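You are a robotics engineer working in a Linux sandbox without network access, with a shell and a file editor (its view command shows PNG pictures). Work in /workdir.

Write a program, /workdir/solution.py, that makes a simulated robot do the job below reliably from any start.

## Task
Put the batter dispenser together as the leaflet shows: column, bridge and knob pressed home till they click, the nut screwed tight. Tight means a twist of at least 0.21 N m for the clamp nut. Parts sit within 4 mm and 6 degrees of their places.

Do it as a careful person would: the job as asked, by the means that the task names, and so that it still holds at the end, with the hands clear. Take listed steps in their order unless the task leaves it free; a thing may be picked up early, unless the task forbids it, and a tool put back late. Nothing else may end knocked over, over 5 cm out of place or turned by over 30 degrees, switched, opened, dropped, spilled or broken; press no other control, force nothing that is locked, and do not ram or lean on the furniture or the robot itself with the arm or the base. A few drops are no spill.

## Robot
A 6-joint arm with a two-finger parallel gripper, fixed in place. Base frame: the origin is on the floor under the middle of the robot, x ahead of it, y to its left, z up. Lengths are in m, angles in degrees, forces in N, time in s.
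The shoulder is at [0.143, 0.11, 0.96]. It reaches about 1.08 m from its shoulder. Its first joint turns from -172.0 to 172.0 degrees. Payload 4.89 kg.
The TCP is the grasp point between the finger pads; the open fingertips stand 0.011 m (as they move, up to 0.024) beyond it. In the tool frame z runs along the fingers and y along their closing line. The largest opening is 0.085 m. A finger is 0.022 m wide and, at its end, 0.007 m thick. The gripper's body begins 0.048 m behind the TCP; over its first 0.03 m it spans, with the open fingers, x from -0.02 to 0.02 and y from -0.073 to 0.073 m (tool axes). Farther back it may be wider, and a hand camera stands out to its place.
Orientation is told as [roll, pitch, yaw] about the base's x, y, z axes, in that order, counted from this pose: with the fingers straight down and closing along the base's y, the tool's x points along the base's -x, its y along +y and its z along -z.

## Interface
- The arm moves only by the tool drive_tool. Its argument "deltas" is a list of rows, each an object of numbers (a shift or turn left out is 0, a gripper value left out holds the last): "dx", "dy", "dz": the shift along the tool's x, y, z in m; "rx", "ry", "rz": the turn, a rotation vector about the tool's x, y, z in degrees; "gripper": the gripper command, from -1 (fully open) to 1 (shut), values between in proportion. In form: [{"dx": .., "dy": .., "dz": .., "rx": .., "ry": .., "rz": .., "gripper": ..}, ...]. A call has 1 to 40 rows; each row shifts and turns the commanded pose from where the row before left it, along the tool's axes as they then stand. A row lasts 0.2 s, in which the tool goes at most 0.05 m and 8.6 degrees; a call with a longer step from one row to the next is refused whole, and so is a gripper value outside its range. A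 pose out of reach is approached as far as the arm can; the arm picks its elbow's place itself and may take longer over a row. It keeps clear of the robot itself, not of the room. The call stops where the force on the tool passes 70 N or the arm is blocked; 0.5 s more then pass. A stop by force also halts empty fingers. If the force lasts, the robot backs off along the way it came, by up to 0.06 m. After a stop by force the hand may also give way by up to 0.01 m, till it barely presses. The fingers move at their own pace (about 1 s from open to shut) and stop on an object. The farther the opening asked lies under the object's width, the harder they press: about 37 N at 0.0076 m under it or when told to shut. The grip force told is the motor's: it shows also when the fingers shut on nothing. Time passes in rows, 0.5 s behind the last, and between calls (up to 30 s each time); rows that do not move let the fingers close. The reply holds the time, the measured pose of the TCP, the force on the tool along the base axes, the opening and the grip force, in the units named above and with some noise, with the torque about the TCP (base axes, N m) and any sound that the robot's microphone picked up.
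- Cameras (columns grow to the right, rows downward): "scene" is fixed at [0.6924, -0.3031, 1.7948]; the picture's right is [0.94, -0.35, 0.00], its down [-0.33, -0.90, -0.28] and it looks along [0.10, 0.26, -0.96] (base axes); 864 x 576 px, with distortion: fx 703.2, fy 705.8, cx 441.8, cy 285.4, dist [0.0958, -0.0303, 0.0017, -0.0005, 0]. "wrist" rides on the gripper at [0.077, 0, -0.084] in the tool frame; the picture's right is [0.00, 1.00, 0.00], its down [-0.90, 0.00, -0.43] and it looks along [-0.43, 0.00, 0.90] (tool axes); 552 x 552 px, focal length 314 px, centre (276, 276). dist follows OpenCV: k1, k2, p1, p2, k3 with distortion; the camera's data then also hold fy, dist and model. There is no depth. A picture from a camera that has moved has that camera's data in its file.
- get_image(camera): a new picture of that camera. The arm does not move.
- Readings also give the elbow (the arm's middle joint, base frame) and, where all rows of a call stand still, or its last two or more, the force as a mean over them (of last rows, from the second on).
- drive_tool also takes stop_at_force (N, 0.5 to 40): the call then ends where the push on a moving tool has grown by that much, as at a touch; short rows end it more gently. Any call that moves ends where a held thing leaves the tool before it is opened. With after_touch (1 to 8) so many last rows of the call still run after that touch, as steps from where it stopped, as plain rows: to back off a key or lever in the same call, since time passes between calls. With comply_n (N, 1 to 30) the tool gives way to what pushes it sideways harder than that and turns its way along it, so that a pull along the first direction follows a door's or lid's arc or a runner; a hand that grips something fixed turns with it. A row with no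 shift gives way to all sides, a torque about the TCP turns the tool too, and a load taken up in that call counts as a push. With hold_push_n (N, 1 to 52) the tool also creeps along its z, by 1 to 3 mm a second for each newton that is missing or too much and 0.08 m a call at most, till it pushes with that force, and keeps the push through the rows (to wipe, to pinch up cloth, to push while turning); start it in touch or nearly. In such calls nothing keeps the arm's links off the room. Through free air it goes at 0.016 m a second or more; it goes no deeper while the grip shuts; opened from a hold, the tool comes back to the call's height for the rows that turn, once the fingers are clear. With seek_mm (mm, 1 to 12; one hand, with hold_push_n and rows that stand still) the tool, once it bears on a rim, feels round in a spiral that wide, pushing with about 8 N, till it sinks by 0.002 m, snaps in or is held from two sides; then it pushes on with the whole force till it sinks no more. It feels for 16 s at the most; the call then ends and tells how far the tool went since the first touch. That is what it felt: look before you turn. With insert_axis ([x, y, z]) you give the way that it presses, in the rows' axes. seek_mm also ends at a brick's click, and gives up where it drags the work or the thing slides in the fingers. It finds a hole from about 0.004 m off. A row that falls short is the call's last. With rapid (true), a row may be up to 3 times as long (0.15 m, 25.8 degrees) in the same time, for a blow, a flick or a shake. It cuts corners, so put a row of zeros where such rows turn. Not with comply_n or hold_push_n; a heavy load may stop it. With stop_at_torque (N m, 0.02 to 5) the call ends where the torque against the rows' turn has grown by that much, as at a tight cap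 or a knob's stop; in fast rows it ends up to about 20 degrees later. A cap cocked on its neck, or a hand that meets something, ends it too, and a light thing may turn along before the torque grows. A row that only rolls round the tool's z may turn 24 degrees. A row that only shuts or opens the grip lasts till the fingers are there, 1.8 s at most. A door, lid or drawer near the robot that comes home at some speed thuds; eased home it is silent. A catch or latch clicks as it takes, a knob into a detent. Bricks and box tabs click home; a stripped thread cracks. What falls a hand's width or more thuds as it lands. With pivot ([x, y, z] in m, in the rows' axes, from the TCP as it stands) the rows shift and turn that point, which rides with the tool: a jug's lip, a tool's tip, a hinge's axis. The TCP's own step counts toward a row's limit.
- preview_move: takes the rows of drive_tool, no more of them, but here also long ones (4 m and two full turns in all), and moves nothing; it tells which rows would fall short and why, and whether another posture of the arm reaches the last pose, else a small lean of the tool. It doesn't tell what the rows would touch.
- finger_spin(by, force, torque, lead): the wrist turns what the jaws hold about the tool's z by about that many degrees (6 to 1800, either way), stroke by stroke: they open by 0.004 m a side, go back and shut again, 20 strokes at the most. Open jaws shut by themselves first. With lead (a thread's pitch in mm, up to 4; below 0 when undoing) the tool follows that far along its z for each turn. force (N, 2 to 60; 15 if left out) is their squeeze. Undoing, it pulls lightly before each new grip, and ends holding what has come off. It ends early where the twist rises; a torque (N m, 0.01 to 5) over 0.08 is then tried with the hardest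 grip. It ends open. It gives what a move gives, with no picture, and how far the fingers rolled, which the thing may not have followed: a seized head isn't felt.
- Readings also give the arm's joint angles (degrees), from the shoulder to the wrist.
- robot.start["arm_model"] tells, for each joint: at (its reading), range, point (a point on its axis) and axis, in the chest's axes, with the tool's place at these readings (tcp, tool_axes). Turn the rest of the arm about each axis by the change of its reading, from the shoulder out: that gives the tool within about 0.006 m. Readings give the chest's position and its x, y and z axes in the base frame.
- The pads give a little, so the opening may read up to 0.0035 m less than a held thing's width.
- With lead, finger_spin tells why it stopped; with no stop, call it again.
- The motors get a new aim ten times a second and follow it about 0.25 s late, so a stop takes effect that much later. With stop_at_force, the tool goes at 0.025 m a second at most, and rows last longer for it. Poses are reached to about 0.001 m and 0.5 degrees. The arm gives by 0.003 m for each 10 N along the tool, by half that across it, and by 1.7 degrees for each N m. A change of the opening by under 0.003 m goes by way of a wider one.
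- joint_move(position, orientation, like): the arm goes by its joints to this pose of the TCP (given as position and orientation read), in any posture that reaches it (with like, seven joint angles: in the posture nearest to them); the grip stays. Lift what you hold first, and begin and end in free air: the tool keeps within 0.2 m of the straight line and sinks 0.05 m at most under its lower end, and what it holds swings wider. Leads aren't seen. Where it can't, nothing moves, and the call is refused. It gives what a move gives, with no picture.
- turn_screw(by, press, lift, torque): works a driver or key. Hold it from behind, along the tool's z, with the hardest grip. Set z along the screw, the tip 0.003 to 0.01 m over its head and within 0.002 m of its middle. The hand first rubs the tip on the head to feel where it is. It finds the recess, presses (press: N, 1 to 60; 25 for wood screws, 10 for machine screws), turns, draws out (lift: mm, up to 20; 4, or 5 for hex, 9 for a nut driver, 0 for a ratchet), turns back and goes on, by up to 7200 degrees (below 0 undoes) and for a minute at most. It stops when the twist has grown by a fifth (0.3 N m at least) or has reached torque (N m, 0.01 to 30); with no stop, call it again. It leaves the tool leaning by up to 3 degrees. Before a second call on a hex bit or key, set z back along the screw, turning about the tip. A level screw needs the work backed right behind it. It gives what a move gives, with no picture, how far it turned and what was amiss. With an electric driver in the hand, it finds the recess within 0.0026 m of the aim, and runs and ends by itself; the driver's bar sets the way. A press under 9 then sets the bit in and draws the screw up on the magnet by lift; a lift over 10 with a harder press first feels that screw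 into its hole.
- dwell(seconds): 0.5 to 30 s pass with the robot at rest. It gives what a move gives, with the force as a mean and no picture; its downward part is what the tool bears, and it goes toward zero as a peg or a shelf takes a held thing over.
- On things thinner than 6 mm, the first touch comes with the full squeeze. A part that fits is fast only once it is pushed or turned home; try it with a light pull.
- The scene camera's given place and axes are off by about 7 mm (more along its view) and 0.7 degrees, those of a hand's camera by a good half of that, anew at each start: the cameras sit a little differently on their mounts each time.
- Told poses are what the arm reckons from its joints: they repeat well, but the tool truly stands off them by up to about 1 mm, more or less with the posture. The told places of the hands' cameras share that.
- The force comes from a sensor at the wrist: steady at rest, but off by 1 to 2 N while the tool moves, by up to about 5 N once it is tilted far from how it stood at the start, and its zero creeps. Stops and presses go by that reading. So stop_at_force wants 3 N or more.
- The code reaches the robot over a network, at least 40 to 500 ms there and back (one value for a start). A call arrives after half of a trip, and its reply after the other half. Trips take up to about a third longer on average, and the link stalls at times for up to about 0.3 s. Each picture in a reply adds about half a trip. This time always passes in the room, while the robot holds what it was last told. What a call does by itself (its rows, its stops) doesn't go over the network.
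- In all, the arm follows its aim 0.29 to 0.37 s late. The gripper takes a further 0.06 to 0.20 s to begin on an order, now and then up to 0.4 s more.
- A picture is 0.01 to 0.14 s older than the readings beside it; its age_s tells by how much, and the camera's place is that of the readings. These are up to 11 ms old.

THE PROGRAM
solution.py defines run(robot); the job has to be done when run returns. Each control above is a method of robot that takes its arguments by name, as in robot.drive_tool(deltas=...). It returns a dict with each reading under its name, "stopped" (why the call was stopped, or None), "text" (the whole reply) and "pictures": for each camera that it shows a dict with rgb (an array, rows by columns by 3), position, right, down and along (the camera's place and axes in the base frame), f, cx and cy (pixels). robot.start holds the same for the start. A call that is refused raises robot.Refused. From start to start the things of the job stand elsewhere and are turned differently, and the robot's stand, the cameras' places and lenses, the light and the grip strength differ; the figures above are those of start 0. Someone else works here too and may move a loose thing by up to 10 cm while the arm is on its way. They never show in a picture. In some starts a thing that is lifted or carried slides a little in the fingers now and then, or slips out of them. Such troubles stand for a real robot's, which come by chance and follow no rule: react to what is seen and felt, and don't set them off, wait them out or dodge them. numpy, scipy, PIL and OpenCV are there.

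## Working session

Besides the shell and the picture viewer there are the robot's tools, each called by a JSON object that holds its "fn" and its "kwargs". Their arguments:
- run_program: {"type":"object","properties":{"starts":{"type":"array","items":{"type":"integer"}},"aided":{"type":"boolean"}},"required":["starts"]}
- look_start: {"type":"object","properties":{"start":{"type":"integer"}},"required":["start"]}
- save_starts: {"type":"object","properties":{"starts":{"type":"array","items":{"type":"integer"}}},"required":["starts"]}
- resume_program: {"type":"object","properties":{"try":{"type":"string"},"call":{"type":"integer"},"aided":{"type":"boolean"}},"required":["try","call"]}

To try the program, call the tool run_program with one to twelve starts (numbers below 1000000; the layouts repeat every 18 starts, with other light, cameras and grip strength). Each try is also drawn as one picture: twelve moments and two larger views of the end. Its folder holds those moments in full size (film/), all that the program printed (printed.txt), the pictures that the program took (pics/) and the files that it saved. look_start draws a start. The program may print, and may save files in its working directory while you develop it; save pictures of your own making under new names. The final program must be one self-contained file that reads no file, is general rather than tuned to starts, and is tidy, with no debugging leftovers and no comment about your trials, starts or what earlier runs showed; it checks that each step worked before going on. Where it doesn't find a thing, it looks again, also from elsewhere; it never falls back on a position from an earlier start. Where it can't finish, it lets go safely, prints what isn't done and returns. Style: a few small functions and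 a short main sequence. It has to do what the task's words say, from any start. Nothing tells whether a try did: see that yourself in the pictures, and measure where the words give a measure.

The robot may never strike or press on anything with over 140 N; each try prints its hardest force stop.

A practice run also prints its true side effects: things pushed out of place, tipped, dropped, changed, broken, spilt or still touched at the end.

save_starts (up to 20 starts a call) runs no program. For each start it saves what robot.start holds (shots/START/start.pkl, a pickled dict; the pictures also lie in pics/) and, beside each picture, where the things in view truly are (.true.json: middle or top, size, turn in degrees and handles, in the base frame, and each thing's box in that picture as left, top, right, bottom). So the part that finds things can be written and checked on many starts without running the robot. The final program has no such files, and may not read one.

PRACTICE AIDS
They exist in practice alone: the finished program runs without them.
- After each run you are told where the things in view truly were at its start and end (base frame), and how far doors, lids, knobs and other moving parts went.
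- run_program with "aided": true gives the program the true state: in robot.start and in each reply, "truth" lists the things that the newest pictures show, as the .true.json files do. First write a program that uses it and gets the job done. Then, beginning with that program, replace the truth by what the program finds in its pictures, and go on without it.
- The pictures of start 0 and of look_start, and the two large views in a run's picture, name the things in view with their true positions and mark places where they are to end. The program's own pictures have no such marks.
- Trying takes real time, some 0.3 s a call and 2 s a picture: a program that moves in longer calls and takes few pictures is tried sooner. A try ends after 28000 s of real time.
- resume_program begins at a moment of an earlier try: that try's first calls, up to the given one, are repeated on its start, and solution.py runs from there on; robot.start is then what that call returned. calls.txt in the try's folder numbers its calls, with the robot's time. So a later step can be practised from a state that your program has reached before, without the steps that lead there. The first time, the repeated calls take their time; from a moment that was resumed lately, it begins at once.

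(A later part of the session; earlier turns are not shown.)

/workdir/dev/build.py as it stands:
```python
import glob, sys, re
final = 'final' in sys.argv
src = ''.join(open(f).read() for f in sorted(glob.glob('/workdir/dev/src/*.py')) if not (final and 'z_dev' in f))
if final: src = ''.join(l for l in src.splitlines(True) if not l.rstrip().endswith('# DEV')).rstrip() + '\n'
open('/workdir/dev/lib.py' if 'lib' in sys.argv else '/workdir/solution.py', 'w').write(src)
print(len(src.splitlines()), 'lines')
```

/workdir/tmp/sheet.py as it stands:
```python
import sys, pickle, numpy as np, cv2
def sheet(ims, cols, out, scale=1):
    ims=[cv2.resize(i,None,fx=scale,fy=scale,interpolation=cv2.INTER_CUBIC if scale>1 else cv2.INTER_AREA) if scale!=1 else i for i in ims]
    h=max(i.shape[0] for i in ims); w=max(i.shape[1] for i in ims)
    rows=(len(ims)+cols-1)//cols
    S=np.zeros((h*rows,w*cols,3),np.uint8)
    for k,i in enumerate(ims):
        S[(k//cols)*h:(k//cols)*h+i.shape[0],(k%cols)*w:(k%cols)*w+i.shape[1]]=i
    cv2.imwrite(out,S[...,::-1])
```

```bash
cd /workdir && cat dev/src/e_find.py dev/src/f_plan.py
```

```text
# ---------------------------------------------------------------- finding the things

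BENCH_HEIGHT = 740
AS_EXPECTED, BORNE_OUT = 0.3, 0.4
FLAT, FREE = (4, 4, 0.2, 0, 0, 3), (6, 6, 8, 10, 10, 5)


def tilt(frame):
    return np.degrees(np.arccos(np.clip(frame[2, 2], -1, 1)))


def middle(name, frame):
    return put(frame, SHAPES[name].middle)


def resting(name, attitude, step):
    """The frames of a thing that lies in the given way with its middle over the origin, at each turn that differs."""
    foot = put(attitude, skin(SHAPES[name]))[:, 2].min()
    rest = pose(*-middle(name, attitude)[:2], -foot) @ attitude
    symmetry = PARTS[name].symmetry if name in PARTS and abs(attitude[2, 2]) > 0.99 else 360
    return [pose(rz=turn) @ rest for turn in np.arange(0, symmetry if symmetry > 15 else 1, step)]


def recognise(arm, name, guesses, views, needed=BORNE_OUT):
    """Fit the guesses to the pictures, and note the best as the thing's place if the pictures bear it out.
    A thing is taken to stand level unless near pictures show clearly that it doesn't."""
    shape, others, options = SHAPES[name], arm.things(name), [(0, 0, None)]
    for guess in guesses:
        spot, level = middle(name, guess), tilt(guess) < 0.01
        near = name in PARTS and sum(norm(view.frame[:3, 3] - spot) < 330 for view in views) > 1
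        fits = [(FLAT, (4, 3, 2), 0.07)] * int(level) + [(FREE, (9, 6, 4, 3, 2), 0)] * int(near or name == "arm" or not level)
        for slack, reaches, favour in fits:
            frame = fit(shape, guess, views, others, slack, reaches, pose(*spot))[0]
            options.append((support(shape, frame, views, others), favour, frame))
    score, _, frame = max(options, key=lambda option: option[0] + option[1])
    dev_seen(arm, name, frame, score, views, options)  # DEV
    if score > needed:
        arm.places[name] = frame
    return score > needed


def nearby(name, frame, views, others, radius=9, turns=(-6, -4, -2, 0, 2, 4, 6)):
    """The likeliest frame of a thing within a small shift and turn of the given one, after its score."""
    pivot, shifts = pose(*middle(name, frame)), grid(*[np.arange(-radius, radius + 1, 1.0)] * 2)
    turned = [pivot @ pose(rz=turn) @ inv(pivot) @ frame for turn in turns]
    return likeliest(SHAPES[name], np.vstack([spread(f, f[:3, 3] + shifts) for f in turned]), views, others)


def confirm(arm, name, views, radius=9):
    """See whether the thing is near its known place, and note just where."""
    return recognise(arm, name, [nearby(name, arm.places[name], views, arm.things(name), radius)[1]], views, AS_EXPECTED)


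def still_there(arm, name, view):
    """Whether a picture shows the thing at its known place."""
    others = arm.things(name) + ([(SHAPES[arm.held], arm.tool @ arm.in_hand)] if arm.held else [])
    score, frame = nearby(name, arm.places[name], [view], others, 12, [0])
    dev_there(arm, name, frame, score, view)  # DEV
    return score > 0.12 and apart(arm.places[name], frame)[0] < 3.5


def ground(arm, name):
    """The spots on the bench, the board and the base where a thing could lie."""
    spots = put(arm.places["board"], grid(np.arange(-480, 430, 2.5), np.arange(-140, 370, 2.5)))
    for under, top in (("board", 8), ("base", 20)):
        if under != name:
            spots[(abs(put(inv(arm.places[under]), spots)) < SHAPES[under].high)[:, :2].all(axis=1), 2] += top
    for spot in arm.empty:
        spots = spots[norm((spots - spot)[:, :2], axis=1) > 15]
    left_out = arm.built if name == "base" else ["base"]
    return spots[distances(arm.things(name, "board", *left_out), spots + (0, 0, 9), 6) >= 6]


def search(arm, name, views):
    """Find a thing in the pictures: where it was last, or else lying anywhere on and around the board."""
    views = [view.without(arm.things(name, "bench")) for view in views]
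    if name in arm.places and name not in arm.upset and confirm(arm, name, views):
        return True
    known = [arm.places.pop(name)] if name in arm.places else []
    if known and name in PARTS:
        arm.upset.add(name)
    guesses, spots, step = [], ground(arm, name), max(3, 250 / SHAPES[name].high[:2].max())
    if name in arm.upset:
        known += [arm.places[on] @ at for on, at in (("base", PARTS[name].seat), ("board", PARTS[name].home)) if at is not None]
        guesses += [nearby(name, frame, views, arm.things(name))[1] for frame in known]
        for attitude in FALLEN.get(name, ()):
            guesses += sweep(name, resting(name, attitude, 500 / norm(SHAPES[name].high - SHAPES[name].low)), spots, views)[:6]
    upright = sweep(name, resting(name, pose(), step), spots, views)[:8]
    if name == "arm":
        tilts = [pose(z=12, rx=rx, ry=ry) for rx, ry in product((-16, 0, 16), (-9, 0, 9))]
        guesses += [guess @ pose(rz=turn) @ tipped for guess in upright[:2] for turn in (0, 180) for tipped in tilts]
    return recognise(arm, name, upright + guesses, views)


def survey(arm, needed, views=None):
    """Look over the bench and find the parts that are still loose; look from elsewhere till the needed ones are found."""
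    names = sorted(set(PARTS) - set(arm.built), key=lambda name: (name not in arm.places or name in arm.upset, name))
    views = views or arm.look_at(arm.places["base"][:3, 3], 300)
    for turn, aside in ((0, 0), (80, 120), (-80, -50), (0, 220)):
        spots = put(arm.places["board"], np.array([(-260, aside, 0), (0, aside - 30, 0), (250, aside - 40, 0)]))
        views = [*views, *(view for spot in spots for view in arm.look_at(spot, 230, [turn]))]
        dev_survey(arm, views)  # DEV
        names = [name for name in names if not search(arm, name, views)]
        if not set(names) & set(needed):
            return
        views = []
        arm.upset.update(names)
    raise Failure(f"the {' and the '.join(names)} can't be found")


def inspect(arm, name):
    """Take a near picture of a thing's place from each of two sides."""
    frame = arm.places[name]
    arm.grip(85)
    return arm.look_at(np.r_[middle(name, frame)[:2], put(frame, skin(SHAPES[name]))[:, 2].max()], 105, (-90, 90))


def find_handle(arm, views):
    """Note which way the hopper's handle points."""
    frame = arm.places["hopper"]
    others = arm.things("hopper") + [(BOWL, frame)]
    views = [view.without(arm.things("hopper", "bench")) for view in views]
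    sectors = np.array([frame @ pose(rz=turn) for turn in range(360)]).reshape(18, 20, 4, 4)
    options = [likeliest(HANDLE, frames, views, others) for frames in sectors]
    dev_handle(arm, options, views)  # DEV
    arm.places["hopper"] = max(options, key=lambda option: option[0])[1]


def locate(arm, name):
    """Find just where a part is, from near by."""
    for _ in range(5):
        if name not in arm.places:
            survey(arm, [name])
        spot, views = middle(name, arm.places[name]), inspect(arm, name)
        if not search(arm, name, views):
            arm.empty.append(spot)
        elif norm(middle(name, arm.places[name]) - spot) < 15:
            arm.empty = []
            return find_handle(arm, views) if name == "hopper" else None
    arm.empty = []
    raise Trouble(f"the {name} isn't where it was seen")


def find_stand(arm):
    """Find the base anew, with all that is built on it. Tells whether it has been moved."""
    base = arm.places["base"]
    found = search(arm, "base", arm.look_at(base[:3, 3], 330, (-90, 90)))
    shift = arm.places.get("base", base) @ inv(base)
    arm.places["base"] = base
    if not found:
        raise Trouble("the base doesn't show")
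    arm.places.update({name: shift @ arm.places[name] for name in arm.built})
    return apart(base, arm.places["base"])[0] > 3


def find_base(arm):
    """Find the base in the scene camera's picture, moving the arm out of the way if need be."""
    spots = grid(np.arange(-300, 1200, 4), np.arange(-1000, 1000, 4), [BENCH_HEIGHT])
    picture = arm.robot.start["pictures"]["scene"]
    for _ in range(3):
        views = [View(picture)]
        if recognise(arm, "base", sweep("base", resting("base", pose(), 5), spots, views)[:6], views):
            return
        arm.travel(pose(rz=25) @ drawn_in(pose(z=max(0, 1200 - arm.tool[2, 3])) @ arm.tool))
        picture = arm.robot.get_image(camera="scene")["pictures"]["scene"]
    raise Failure("the base can't be found")


def set_board(arm, board):
    arm.places.update(bench=board, board=board)
    arm.places.update({name: board @ part.home for name, part in PARTS.items() if part.home is not None})


def calibrate(arm):
    """Look at the base from several sides, to learn its place and how the hand camera sits on its mount."""
    set_board(arm, arm.places["base"] @ pose(y=-175))
    views = arm.look_at(arm.places["base"][:3, 3], 250)
    confirm(arm, "base", views, radius=36)
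    base = arm.places["base"]
    set_board(arm, base @ pose(y=-175))
    top = put(base, np.array([0, 0, 20]))
    views += arm.look_at(top, 130, lean=35) + arm.look_at(top, 85, (-135, -45, 45, 135))
    dev_calibration(arm, views)  # DEV
    for reaches in ((30, 22, 16, 11, 7, 5), (4, 3, 2)):
        base, shift = fit(SHAPES["base"], base, views, arm.things("base"), (10, 10, 10, 0, 0, 2), reaches,
                          mount_slack=(4, 4, 4, 0.4, 0.4, 0.4))
        arm.mount = arm.mount @ shift
        for view in views:
            view.shift(shift)
    dev_note("mount", numbers(arm.mount) * (1, 1, 1, 10, 10, 10), numbers(base))  # DEV
    set_board(arm, base @ pose(y=-175))
    if not recognise(arm, "base", [base], views) or not confirm(arm, "board", views, radius=30):
        raise Failure("the hand camera doesn't show the base and the draining board")
    set_board(arm, arm.places["board"])
    return views


# ---------------------------------------------------------------- choosing a grip

BACK, LIFT, HOVER, SLACK, HOLDER = 70, 32, 26, 14, 18
LEANS = range(0, 57, 7)


def grasp(grip, width, band, lean):
    """The tool's frame for a grip, leaning about the closing line, with no corner of a fingertip past the band."""
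    inset = min(13, (band[1] - band[0]) / 2)
    corner = inset * abs(np.cos(np.radians(lean))) + 11 * abs(np.sin(np.radians(lean)))
    height = band[0] + corner if abs(lean) < 100 else band[1] - corner
    return grip @ pose(z=height, ry=lean) @ DOWN @ pose(z=inset - fingertip(width))


def holds(name, frame, others):
    """The tool's frames, in the part's own, for all grips that suit the way it lies."""
    part = PARTS[name]
    corners = grid((-11, 11), (0, -part.width / 2 - SLACK, part.width / 2 + SLACK), [fingertip(part.width)])
    for grip, lean in product(part.grips, {*LEANS, *np.negative(LEANS)}):
        x, y, z = (frame @ grip)[2, :3]
        tool = frame @ grasp(grip, part.width, part.band, 7 * round(np.degrees(np.arctan2(x, z)) / 7) + lean)
        if tilt(frame) < 45:
            yield inv(frame) @ tool
        elif abs(y) < 0.4:
            for _ in range(5):
                tool = pose(z=2 - distances(others, put(tool, corners), 2).min()) @ tool
            if put(tool, corners[:2])[:, 2].min() < (frame @ grip @ pose(z=np.mean(part.band)))[2, 3] - 2.5:
                yield inv(frame) @ tool


def room(tool, width, rise, own, others):
    """How much room the hand has to come to a grip on the thing `own`, and to rise from there; below 0 if none."""
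    shut, wide = skin(hand(width)), skin(hand(width + SLACK))
    if tool[2, 2] > -0.5 or abs(posture(tool).roll) > ROLL or posture(pose(z=rise + 5) @ tool).stretch > STRETCH:
        return -1
    checks = [(tool @ pose(z=-back), wide, [own] + others) for back in (0, BACK + 5, 25, 50)]
    checks += [(pose(z=up) @ tool, shut, others) for up in (0, rise / 2, rise)]
    if any(clearance(*check, limit=2) < 0.7 for check in checks):
        return -1
    return clearance(tool @ pose(z=-12), wide, others, limit=12)


def alike(name, frame):
    """The frames in which the part lies just as it does in this one."""
    return np.array([frame @ pose(rz=turn) for turn in range(0, 360, PARTS[name].symmetry)])


def seats(arm, name):
    """The frames in which the part sits right: in line with the part that guides it, and turned as the base is."""
    guide, base = PARTS[name].guide, arm.places["base"]
    seat = base @ PARTS[name].seat
    if guide in MOUTHS:
        mouth = np.array(MOUTHS[guide])
        seat[:2, 3] += (put(arm.places[guide], mouth) - put(base @ PARTS[guide].seat, mouth))[:2]
    return alike(name, seat)


def spare_places(arm, name):
    """Frames in which the part can be put by: first standing, then on its side with its top toward the robot."""
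    spots = put(arm.places["board"], np.vstack([grid((-215, -170, 170, 230), (170, 230, 290)), grid((-330, 310), (-70, 40))]))
    spots = sorted(spots, key=lambda spot: norm(spot - SHOULDER))
    standing = [pose(*spot) @ rest for spot in spots for rest in resting(name, pose(), 30)]
    lying = [pose(*spot) @ rest for spot in spots for rest in resting(name, SIDE, 30) if rest[:2, 2] @ unit(SHOULDER - spot)[:2] > 0.85]
    if name == "rod":
        yield arm.places["board"] @ PARTS["rod"].home
    for frame in standing * (name != "rod") + lying:
        points = put(frame, skin(SHAPES[name]))
        points[:, 2] = np.maximum(points[:, 2], frame[2, 3] + 25)
        if distances(arm.things(name), points, 25).min() > 20:
            yield frame


def best_grip(arm, name, start, goals, rise):
    """The most upright and balanced grip that has room both at the start and at one of the goals; None if there is none."""
    width, shape, others = PARTS[name].width, SHAPES[name], arm.things(name)
    best, at_goal = (-np.inf, None), {}

    def cost(tool):
        leans = tilt(start @ tool @ DOWN) + min(tilt(frame) for frame in goals @ tool @ DOWN)
        lever = abs(tool[2, 3] - shape.middle[2]) * norm(start[:2, 2])
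        return leans / 14 + lever / 20 + abs(posture(start @ tool).roll) / 400

    for tool in sorted(holds(name, start, others), key=cost):
        if best[0] > 17 - cost(tool):
            break
        here = room(start @ tool, width, LIFT, (shape, start), others)
        for goal in goals if here > 0 else ():
            key = tuple(np.round(goal @ tool, 2).ravel())
            if key not in at_goal:
                at_goal[key] = room(goal @ tool, width, rise, (shape, goal), others)
            if at_goal[key] > 0:
                score = min(here, 9) + min(at_goal[key], 9) - cost(tool) - abs(posture(goal @ tool).roll) / 400
                best = max(best, (score, tool), key=lambda option: option[0])
    return best[1]


def plan(arm, name):
    """A grip that takes the part to its seat. Failing that, a grip and a spare place that bring it a step nearer."""
    start, goals, rise = arm.places[name], seats(arm, name), PARTS[name].entry + HOVER
    if (tool := best_grip(arm, name, start, goals, rise)) is not None:
        return tool, None
    for spare in spare_places(arm, name):
        nearer = tilt(start) > 45 if tilt(spare) > 45 else best_grip(arm, name, spare, goals, rise) is not None
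        if nearer and (tool := best_grip(arm, name, start, alike(name, spare), HOLDER + HOVER)) is not None:
            return tool, spare
    raise Failure(f"there is no way to grip the {name}")


def within_reach(arm, goals, rise):
    """The one of the goals to which the held part is best taken as it sits in the fingers; None if there is none."""
    width, shape, others = PARTS[arm.held].width, SHAPES[arm.held], arm.things()
    options = [(min(room(tool, width, rise, (shape, goal), others), 9) - abs(posture(tool).roll) / 400, goal)
               for goal in goals for tool in [goal @ inv(arm.in_hand)]]
    gap, goal = max(options, key=lambda option: option[0], default=(-1, None))
    return goal if gap > -1 else None
```

```bash
cd /workdir && cat dev/src/g_job.py dev/src/z_dev.py
```

```text
# ---------------------------------------------------------------- taking and placing

def approach(arm, name):
    """Bring the open hand before the part and see that it is still there. Gives what plan() gives."""
    for last in (False, True):
        tool, spare = plan(arm, name)
        arm.grip(PARTS[name].width + SLACK)
        if still_there(arm, name, arm.look(arm.places[name] @ tool @ pose(z=-BACK))) or last:
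            return tool, spare
        locate(arm, name)


def pick(arm, name):
    """Grip the part and lift it. Gives the spare place to take it to, if it can't go straight to its seat."""
    tool, spare = approach(arm, name)
    goal = arm.places[name] @ tool
    for back, step in ((BACK - 8, 4), (8, 5), (0, 2)):
        if arm.move(goal @ pose(z=-back), step, stop_at_force=5):
            raise Trouble(f"the fingers met something on their way to the {name}")
    x, _, z, _, pitch, _ = numbers(inv(arm.tool) @ goal)
    arm.grip(0)
    dev_note("grip", name, arm.opening, arm.reply["grip_force"], numbers(inv(goal) @ arm.tool), 'lean', tilt(goal @ DOWN), 'spare' * (spare is not None))  # DEV
    if abs(arm.opening - PARTS[name].width) > 3:
        raise Trouble(f"the fingers missed the {name}")
    arm.held, arm.in_hand = name, pose(x, 0, z, ry=pitch) @ inv(tool)
    view = arm.look()
    arm.likeness = view.likeness(SHAPES[name], arm.tool @ arm.in_hand, arm.things())
    dev_likeness(arm, view)  # DEV
    if arm.move(pose(z=LIFT) @ arm.tool, 6):
        raise Trouble(f"the {name} didn't come up")
    return spare


def check_grip(arm, view):
    """See how the held part sits in the fingers, against how it showed when it was gripped. Tells whether it has slid."""
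    shape, others, expected = arm.likeness, arm.things(), arm.tool @ arm.in_hand
    pads = arm.tool @ pose(z=fingertip(arm.opening) - 8)
    shifts = grid(np.arange(-4, 4.1), [0]) @ pads[:3, :3].T + grid([0], [0], np.arange(-32, 9))[:, None]
    pitched = [pads @ pose(ry=pitch) @ inv(pads) @ expected for pitch in np.arange(-45, 46, 1.5)]
    slides = np.vstack([spread(frame, frame[:3, 3] + shifts.reshape(-1, 3)) for frame in pitched])
    slid = slides[np.nansum(view.agreement(slides, view.visible(shape, expected, others)), axis=1).argmax()]
    frames = [expected] + [fit(shape, frame, [view], others, (1, 0.3, 0.6, 0.3, 1, 0.3), pivot=pads)[0] for frame in (expected, slid)]
    scores = [support(shape, frame, [view], others) for frame in frames]
    frame = frames[np.argmax(np.subtract(scores, (0, 0.04, 0.1)))]
    dev_held(arm, frame, pads, scores, view, frames)  # DEV
    arm.in_hand = inv(arm.tool) @ frame
    return max(apart(expected, frame)) > 5


def lower(arm, seat, entry):
    """Lower the held part onto its seat, feeling for the way in where it bears on a rim. Tells whether it got there."""
    def down():
        return (arm.tool @ arm.in_hand - seat)[2, 3] < min(entry / 3.5, 4.5)

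    clicks = arm.clicks
    for height, step in ((entry + HOVER - 6, 3), (entry + 4, 4), (-4, 2)):
        if arm.move(pose(z=height) @ seat @ inv(arm.in_hand), step, stop_at_force=4):
            break
    dev_touch(arm, "touch", seat)  # DEV
    for _ in range(2):
        if not down():
            check_grip(arm, arm.look())
        if not down() or arm.held in CLICKING and arm.clicks <= clicks:
            arm.move(pose(z=(seat - arm.tool @ arm.in_hand)[2, 3] - 6) @ arm.tool, 1.5, stop_at_force=9)
            dev_touch(arm, "push", seat)  # DEV
        if down():
            return True
        arm.send([{}] * 5, hold_push_n=10, seek_mm=4, insert_axis=(-arm.tool[2, :3]).tolist())
        dev_touch(arm, "seek", seat)  # DEV
    return down()


def let_go(arm, width, frame=None):
    """Open the fingers and draw back. A held part is left in the given frame."""
    if arm.held:
        arm.upset.discard(arm.held)
        arm.places[arm.held], arm.held = frame, None
    arm.grip(width + SLACK)
    arm.move(drawn_in(arm.tool @ pose(z=-BACK)), 8, rest=2)


def set_down(arm, spare=None):
    """Put the held part by: at the given spare place, or at any other that can be reached."""
    for frame in [spare] * 2 * (spare is not None) + list(spare_places(arm, arm.held)) * 2:
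        frame = within_reach(arm, alike(arm.held, frame), HOLDER + HOVER - 8)
        if frame is not None and not check_grip(arm, arm.look(drawn_in(pose(z=HOLDER + HOVER) @ frame @ inv(arm.in_hand)))):
            lower(arm, frame, HOLDER)
            return let_go(arm, PARTS[arm.held].width, frame)
    raise Failure(f"there is no place to set the {arm.held} down")


def place(arm, name):
    """Put the held part on its seat and let go."""
    part = PARTS[name]
    for _ in range(4):
        if (seat := within_reach(arm, seats(arm, name), part.entry + HOVER - 8)) is None:
            break
        view = arm.look(drawn_in(pose(z=part.entry + HOVER) @ seat @ inv(arm.in_hand)))
        if check_grip(arm, view):
            continue
        if not any(still_there(arm, other, view) for other in (part.guide, *arm.built)):
            if find_stand(arm):
                continue
            arm.travel(view.tool)
        if lower(arm, seat, part.entry):
            return let_go(arm, part.width, seat)
        arm.move(pose(z=part.entry + HOVER + (seat - arm.tool @ arm.in_hand)[2, 3]) @ arm.tool, 4)
    raise Trouble(f"the {name} doesn't go onto its seat")


def sits(arm, name):
    """Whether the part was last seen on its seat."""
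    frame = arm.places[name]
    seat = min(seats(arm, name), key=lambda seat: apart(seat, frame)[1])
    shift = middle(name, frame) - middle(name, seat)
    turn = apart(seat, frame)[1] if PARTS[name].symmetry > 15 else tilt(frame)
    dev_note("sits", name, shift, float(turn))  # DEV
    return norm(shift[:2]) < 4.5 and abs(shift[2]) < 2.5 and turn < 3.5


def review(arm, guide):
    """See just where the guiding part stands; put it on again if it has come off."""
    if not confirm(arm, guide, inspect(arm, guide)) and find_stand(arm):
        confirm(arm, guide, inspect(arm, guide))
    if guide == arm.built[-1] != "base" and not sits(arm, guide):
        install(arm, arm.built.pop())


def attempt(arm, name):
    """Take the part to its seat, or to a spare place on the way there. Tells whether it sits on its seat."""
    review(arm, PARTS[name].guide)
    locate(arm, name)
    if not sits(arm, name):
        if (spare := pick(arm, name)) is not None:
            set_down(arm, spare)
            return False
        place(arm, name)
        locate(arm, name)
    return sits(arm, name)


def install(arm, name):
    """Bring a part to its seat, from wherever it lies or has fallen."""
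    troubled = False
    for _ in range(9):
        try:
            if troubled:
                set_down(arm) if arm.held else let_go(arm, PARTS[name].width)
                survey(arm, [name])
            troubled = False
            if attempt(arm, name):
                arm.upset.discard(name)
                return arm.built.append(name)
        except Trouble as trouble:
            print(f"Trying again: {trouble}.")
            dev_note("TROUBLE", trouble)  # DEV
            troubled = True
    raise Failure(f"the {name} can't be brought to its seat")


# ---------------------------------------------------------------- screwing and pressing

SNUG, TIGHT, AIM = 0.12, 0.22, 0.28
STROKE = 112


def stroke(arm, nut):
    """The poses of the tool for one stroke round the nut, as upright as the arm's reach allows."""
    width, others = PARTS["nut"].width, arm.things("nut")
    grips = sorted(ROUND, key=lambda grip: abs(posture(nut @ grip @ DOWN).roll))
    for lean, grip, side in product(LEANS, grips, (1, -1)):
        tool = grasp(grip, width, (5.5, 18), side * lean)
        frames = [nut @ pose(rz=turn) @ tool for turn in np.linspace(STROKE / 2, -STROKE / 2, 16)]
        if all(room(frame, width, 8, (SHAPES["nut"], nut), others) > 0 for frame in frames[::-3]):
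            return frames
    raise Failure("the arm can't turn the nut")


def turn_back(arm, frames):
    arm.grip(PARTS["nut"].width + 8)
    arm.follow(frames[min(range(len(frames)), key=lambda i: apart(frames[i], arm.tool)[1])::-1])


def twist(arm, nut, by):
    """Turn the hand clockwise about the nut's axis. Gives the torque about that axis."""
    arm.follow([nut @ pose(rz=-by) @ inv(nut) @ arm.tool])
    return arm.reply["moment"][2] + np.cross((arm.tool - nut)[:3, 3] / 1000, arm.reply["wrist_force"])[2]


def tighten(arm, nut, frames):
    """Turn the nut on in small steps with the hardest grip, till the torque aimed at is reached or the fingers have
    slipped round more than one of its flats. Gives the highest torque."""
    free, torques = np.mean([twist(arm, nut, 0) for _ in range(4)]), [0]
    arm.grip(0)
    while len(torques) < 22 and torques[-1] < AIM:
        torques.append(twist(arm, nut, 2.5) - free)
    dev_nut(arm, torques)  # DEV
    turn_back(arm, frames)
    return max(torques)


def screw(arm):
    """Run the nut down stroke by stroke and tighten it; where the fingers slip first, quick strokes take it farther."""
    width, nut = PARTS["nut"].width, arm.places["base"] @ NUT_SEAT
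    nut[:2, 3] = arm.places["nut"][:2, 3]
    frames, torque = stroke(arm, nut), 0
    dev_note("stroke lean", tilt(frames[0] @ DOWN))  # DEV
    arm.grip(width + 8)
    arm.travel(frames[0] @ pose(z=-40))
    arm.move(frames[0], 4, stop_at_force=5)
    for count in range(28):
        arm.grip(width - 4.5)
        seated = "torque" in str(arm.follow(frames[1:], stop_at_torque=0.1)) or count > 21
        dev_touch(arm, f"turned {count}", nut)  # DEV
        turn_back(arm, frames)
        if seated and (torque := tighten(arm, nut, frames)) > SNUG:
            break
    for quick, enough in ((0, AIM), (2, AIM), (2, TIGHT), (2, TIGHT)):
        if torque < enough:
            for _ in range(quick):
                arm.grip(0)
                arm.follow(frames[3::3], rapid=True)
                dev_touch(arm, "quick", nut)  # DEV
                turn_back(arm, frames)
            torque = max(torque, tighten(arm, nut, frames))
    let_go(arm, width)
    arm.places["nut"] = nut
    dev_note("SCREWED", count, dev_yaw(arm))  # DEV
    print(f"The nut took {torque:.2f} N m." if torque >= TIGHT else f"Not done: the nut took only {torque:.2f} N m.")


def press(arm, name):
    """Press on the top of a part with the shut fingertips, to make it click home."""
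    spot = arm.places[name] @ {"column": pose(z=170), "bridge": pose(-30, 0, 19), "knob": pose(z=30)}[name]
    own, others = (SHAPES[name], pose(z=-3) @ arm.places[name]), arm.things(name)
    arm.grip(0)
    for lean, grip in product(LEANS, sorted(ROUND, key=lambda grip: abs(posture(spot @ grip @ DOWN).roll))):
        tool = spot @ grip @ pose(ry=lean) @ DOWN @ pose(x=11 if lean else 0, z=-fingertip(0))
        if room(pose(z=1) @ tool, 0, 15, own, others) > 5:
            arm.travel(pose(z=15) @ tool)
            arm.move(pose(z=-7) @ tool, 1, stop_at_force=12)
            dev_touch(arm, "press " + name, spot)  # DEV
            arm.move(pose(z=15) @ tool, 2)
            return let_go(arm, -SLACK)


def press_home(arm):
    """Press on the parts that click till as many have been heard to click home as are in place."""
    names = [name for name in CLICKING if name in arm.built]
    for name in names * 2 + names[:1]:
        if arm.clicks < len(names):
            press(arm, name)
    if arm.clicks < len(names):
        print(f"Not done: the {' or the '.join(names)} wasn't heard to click.")
        arm.clicks = len(names)


def stand_clear(arm):
    """Put down what is still held and take the hand away."""
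    with suppress(Failure):
        if arm.held:
            set_down(arm)
    with suppress(Failure):
        if arm.held:
            arm.move(pose(z=-350) @ arm.tool, 4, stop_at_force=4)
            let_go(arm, PARTS[arm.held].width, arm.tool @ arm.in_hand)
        arm.travel(drawn_in(pose(z=60) @ arm.tool @ pose(z=-60)))


def run(robot):
    arm = Arm(robot)
    try:
        find_base(arm)
        survey(arm, PARTS, calibrate(arm))
        for name in PARTS:
            install(arm, name)
            if name == "nut":
                screw(arm)
            press_home(arm)
    except (Failure, robot.Refused) as failure:
        print(f"Not done: {failure}. Still loose: {', '.join(name for name in PARTS if name not in arm.built) or 'nothing'}.")
        dev_failure(arm)  # DEV
    stand_clear(arm)


import pickle, time, traceback
np.set_printoptions(suppress=True, precision=1, linewidth=170, floatmode="fixed")
DEV = dict(pics=[], log=[], truth={}, t0=time.process_time(), arm=None, calls=0, text=[], grip=0, nut=[])
NAMES = {'drip pan': 'pan', 'drip grate': 'grate', 'ring arm': 'arm', 'batter hopper': 'hopper', 'plunger rod': 'rod', 'return spring': 'spring',
         'stand column': 'column', 'clamp nut': 'nut', 'guide bridge': 'bridge', 'plunger knob': 'knob', 'draining board': 'board'}
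MIDDLE = {'hopper': (18, 0, 53.5)}
def dev_note(*a):
    clock = DEV['arm'].reply['clock'] if DEV['arm'] else 0
    text = f"[{clock:.0f} #{DEV['calls']} p{len(DEV['pics']) - 1}] " + ' '.join(str(round(float(x), 2) if isinstance(x, float) else x) for x in a)
    DEV['text'].append(text)
    if a[0] in ('TROUBLE', 'SCREWED', 'SLID'): print(text[:120])
    if a[0] == 'grip': DEV['grip'] = a[3]
def dev_truth(r):
    for t in r.get('truth') or []:
        if t['name'] in NAMES:
            k = NAMES[t['name']]; old = DEV['truth'].get(k); DEV['truth'][k] = t
            if old and DEV['arm'] and norm(np.subtract(old['centre'], t['centre'])) > 0.006 and k != DEV['arm'].held and k not in DEV.get('handled', ()):
                dev_note('TRUTH MOVED', k, (np.array(t['centre']) - old['centre']) * 1000, 'tilt', t['tilt'])
def dev_reply(arm):
    DEV['arm'] = arm
    if arm.held: DEV['handled'] = (arm.held,)
    if arm.reply.get('heard'): dev_note('HEARD', arm.reply['heard'], '->', arm.clicks)
    s = arm.reply['stopped']
    if s and 'as was asked' not in s: dev_note('STOP', s[:100])
def dev_error(name, frame):
    t = DEV['truth'].get(name)
    if t is None or frame is None: return ''
    mid = np.array(MIDDLE.get(name, SHAPES[name].middle))
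    return f"err {put(frame, mid) - np.array(t['centre']) * 1000} tilt {tilt(frame):.0f}/{t['tilt']}"
def dev_log(kind, arm, name, frame, views, **more):
    DEV['log'].append(dict(kind=kind, name=name, frame=frame, pics=[getattr(v, 'number', -1) for v in views], places=dict(arm.places), held=arm.held, built=list(arm.built),
                           in_hand=arm.in_hand, mount=arm.mount, tool=arm.tool, truth=dict(DEV['truth']), call=DEV['calls'], **more))
def dev_there(arm, name, frame, score, view):
    dev_log('there', arm, name, frame, [view], score=score)
    dev_note('there', name, float(score), numbers(inv(arm.places[name]) @ frame)[:2])
def dev_likeness(arm, view):
    dev_log('likeness', arm, arm.held, arm.tool @ arm.in_hand, [view], score=0)
    dev_note('likeness', arm.held, len(arm.likeness.outline(0)), dev_error(arm.held, arm.tool @ arm.in_hand))
def dev_handle(arm, options, views):
    o = sorted(options, key=lambda o: -o[0]); yaw = lambda f: round(np.degrees(np.arctan2(f[1, 0], f[0, 0])))
    dev_log('handle', arm, 'hopper', o[0][1], views, score=o[0][0])
    dev_note('handle', *[f'{s:.2f}@{yaw(f)}' for s, f in o[:4]], 'true', DEV['truth'].get('hopper', {}).get('yaw'))
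def dev_seen(arm, name, frame, score, views, options):
    dev_log('seen', arm, name, frame, views, score=score, options=options, upset=set(arm.upset))
    last = arm.places.get(name)
    dev_note('seen', name, float(score), '/'.join(f'{o[0]:.2f}' for o in options[1:3]) if len(options) < 4 else f'of{len(options)}', '' if frame is None or last is None else numbers(inv(last) @ frame), dev_error(name, frame))
def dev_survey(arm, views): dev_log('survey', arm, None, None, views)
def dev_calibration(arm, views): dev_log('calibration', arm, None, None, views)
def dev_held(arm, frame, pads, scores, view, frames):
    dev_log('held', arm, arm.held, frame, [view], score=max(scores), frames=frames, scores=scores)
    change = numbers(inv(pads) @ frame @ inv(arm.tool @ arm.in_hand) @ pads)
    dev_note('SLID' if abs(change).max() > 5 else 'held', arm.held, *map(float, scores), change, dev_error(arm.held, frame))
def dev_touch(arm, tag, seat):
    at = arm.tool @ arm.in_hand if arm.held else arm.tool
    dev_note(tag, arm.held or '', (at - seat)[:3, 3], 'F', np.array(arm.reply['wrist_force']), 'M', np.array(arm.reply['moment']) * 100, 'o', arm.opening, 'stop' if arm.reply['stopped'] else '')
def dev_yaw(arm):
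    return f"grip {DEV['grip']} torques {DEV['nut']}"
def dev_nut(arm, torques):
    T = DEV['truth']
    if T: arm.look()
    DEV['nut'].append((round(100 * max(torques)), round(T['nut']['yaw'] - T['arm']['yaw']) if T else 0))
    dev_note('tighten', [round(100 * t) for t in torques], DEV['nut'][-1])
def dev_failure(arm):
    dev_log('failure', arm, None, None, [])
def dev_verdict(arm):
    arm.robot.get_image(camera='scene'); T = DEV['truth']
    if 'column' not in T or 'pan' not in T: return
    base = pose(*np.array(T['column']['centre'][:2]) * 1000, 740, rz=numbers(arm.places['base'])[5]) @ pose(65); out = []
    for k, p in PARTS.items():
        if k in T:
            d = put(inv(base), np.array(T[k]['centre']) * 1000) - put(NUT_SEAT if k == 'nut' else p.seat, np.array(MIDDLE.get(k, SHAPES[k].middle)))
            y = (T[k]['yaw'] - numbers(base)[5] + p.symmetry / 2) % p.symmetry - p.symmetry / 2 if p.symmetry > 15 else 0
            out.append(f"{k} {norm(d):.1f}/{y:.0f}/{T[k]['tilt']}")
    print('END', ' '.join(out))
_look = Arm.look
def look(self, tool=None):
    v = _look(self, tool); v.number = len(DEV['pics']) - 1
    return v
Arm.look = look
class Spy:
    def __init__(s, robot): s.robot = robot; s.start = robot.start; s.Refused = robot.Refused; dev_truth(robot.start)
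    def __getattr__(s, k):
        def call(**a):
            r = getattr(s.robot, k)(**a); DEV['calls'] += 1; dev_truth(r)
            if k == 'get_image':
                p = dict(r['pictures'][a['camera']]); p['rgb'] = cv2.imencode('.png', p['rgb'])[1]
                DEV['pics'].append(dict(p, tool=DEV['arm'].tool, opening=DEV['arm'].opening, truth=r.get('truth')))
            return r
        return call
_run = run
def run(robot):
    try:
        _run(Spy(robot)); dev_verdict(DEV['arm'])
    except Exception: print(traceback.format_exc()[-600:])
    print('clicks', DEV['arm'].clicks, 'cpu', round(time.process_time() - DEV['t0']), 'clock', DEV['arm'].reply['clock'])
    open('log.txt', 'w').write('\n'.join(DEV['text']) + '\n')
    pickle.dump(dict(pics=DEV['pics'], log=DEV['log']), open('log.pkl', 'wb'))
```

```bash
cd /workdir && python dev/build.py && cat dev/t.py tmp/sh.py && df -h /workdir | tail -1
```

```text
1278 lines
import sys, pickle, time, json; sys.path[:0]=['/workdir/tmp','/workdir/dev']
from lib import *
from sheet import sheet
np.set_printoptions(suppress=True, precision=2, linewidth=160)
def over(v, items, others=(), k=4, pad=14, box=None, gam=0.75, dots=True):
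    px=[v.project(f, v.visible(s,f,[o for o in list(items)+list(others) if o[0] is not s])[:,:3]) for s,f in items]
    px=np.concatenate(px)
    if box is None:
        if not len(px): return np.zeros((50,50,3),np.uint8)
        box=(int(max(0,px.real.min()-pad)),int(max(0,px.imag.min()-pad)),int(px.real.max()+pad),int(px.imag.max()+pad))
    x0,y0,x1,y1=box
    if k>20: k=k/max(x1-x0,y1-y0)
    im=cv2.resize((255*(np.clip(v.image[y0:y1,x0:x1],0,255)/255)**gam).astype(np.uint8),None,fx=k,fy=k,interpolation=cv2.INTER_CUBIC)
    if dots:
      for u in (px-(x0+1j*y0)+.5+.5j)*k-.5-.5j: cv2.circle(im,(int(u.real*8),int(u.imag*8)),9,(255,255,0),-1,cv2.LINE_AA,3)
    return im
import glob
class Run:
    def __init__(s, n):
        a=str(n).split('_'); s.dir=glob.glob(f'/workdir/runs/{int(a[0]):03d}_'+('start'+a[1] if len(a)>1 else '*'))[0]; d=pickle.load(open(s.dir+'/log.pkl','rb')); s.pics=d['pics']; s.log=d['log']; s.mount=s.log[-1]['mount']
    def view(s,i,mount=None):
        p=dict(s.pics[i]); p['rgb']=cv2.imdecode(p['rgb'],1)
        if 'dist' in p: return View(p)
        v=View(p,p['tool'],p['opening']); v.shift(s.mount if mount is None else mount); v.number=i; v.tool=p['tool']; v.opening=p['opening']; v.truth={NAMES[t['name']]:t for t in p['truth'] or [] if t['name'] in NAMES}; return v
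    def others(s,e):
        o=[(SHAPES[k],f) for k,f in e['places'].items() if k not in (e['name'],e['held'])]
        if e['held'] and e['held']!=e['name']: o.append((SHAPES[e['held']],e['tool']@e['in_hand']))
        return o
    def show(s,e,k=460,full=False,j=-1,**kw):
        v=s.view(e['pics'][j]); im=over(v,[(SHAPES[e['name']],e['frame'])],s.others(e),k=k,box=(0,0,552,552) if full else None,**kw)
        cv2.putText(im,f"{e['kind']} {e['name']} p{e['pics'][j]} {e.get('score',0):.2f}",(4,14),0,0.5,(0,255,255),1); return im
import sys; sys.path.insert(0,'/workdir/dev')
from t import *
# usage: sh.py run pics(a-b,c) [full] [size] [cols]
r=Run(sys.argv[1]); want=[]
for x in sys.argv[2].split(','):
    a=list(map(int,x.split('-'))); want+=range(a[0],a[-1]+1)
full='full' in sys.argv; nums=[int(x) for x in sys.argv[3:] if x.isdigit()]
k=nums[0] if nums else 460; cols=nums[1] if len(nums)>1 else 4
ims=[]
for i in want:
    es=[e for e in r.log if e['name'] and e['frame'] is not None and e['pics'][-1]==i]
    if 'raw' in sys.argv or not es:
        im=cv2.resize((255*(cv2.imdecode(r.pics[i]['rgb'],1)/255)**.75).astype(np.uint8),(k,k),interpolation=cv2.INTER_AREA); cv2.putText(im,f'p{i}',(4,14),0,0.5,(0,255,255),1); ims.append(im)
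    else: ims+=[r.show(e,k,full,dots='nodots' not in sys.argv,pad=25) for e in es]
sheet(ims,cols,'/workdir/tmp/a.png')
/dev/vda        252G  2.9G   79G   4% /
```

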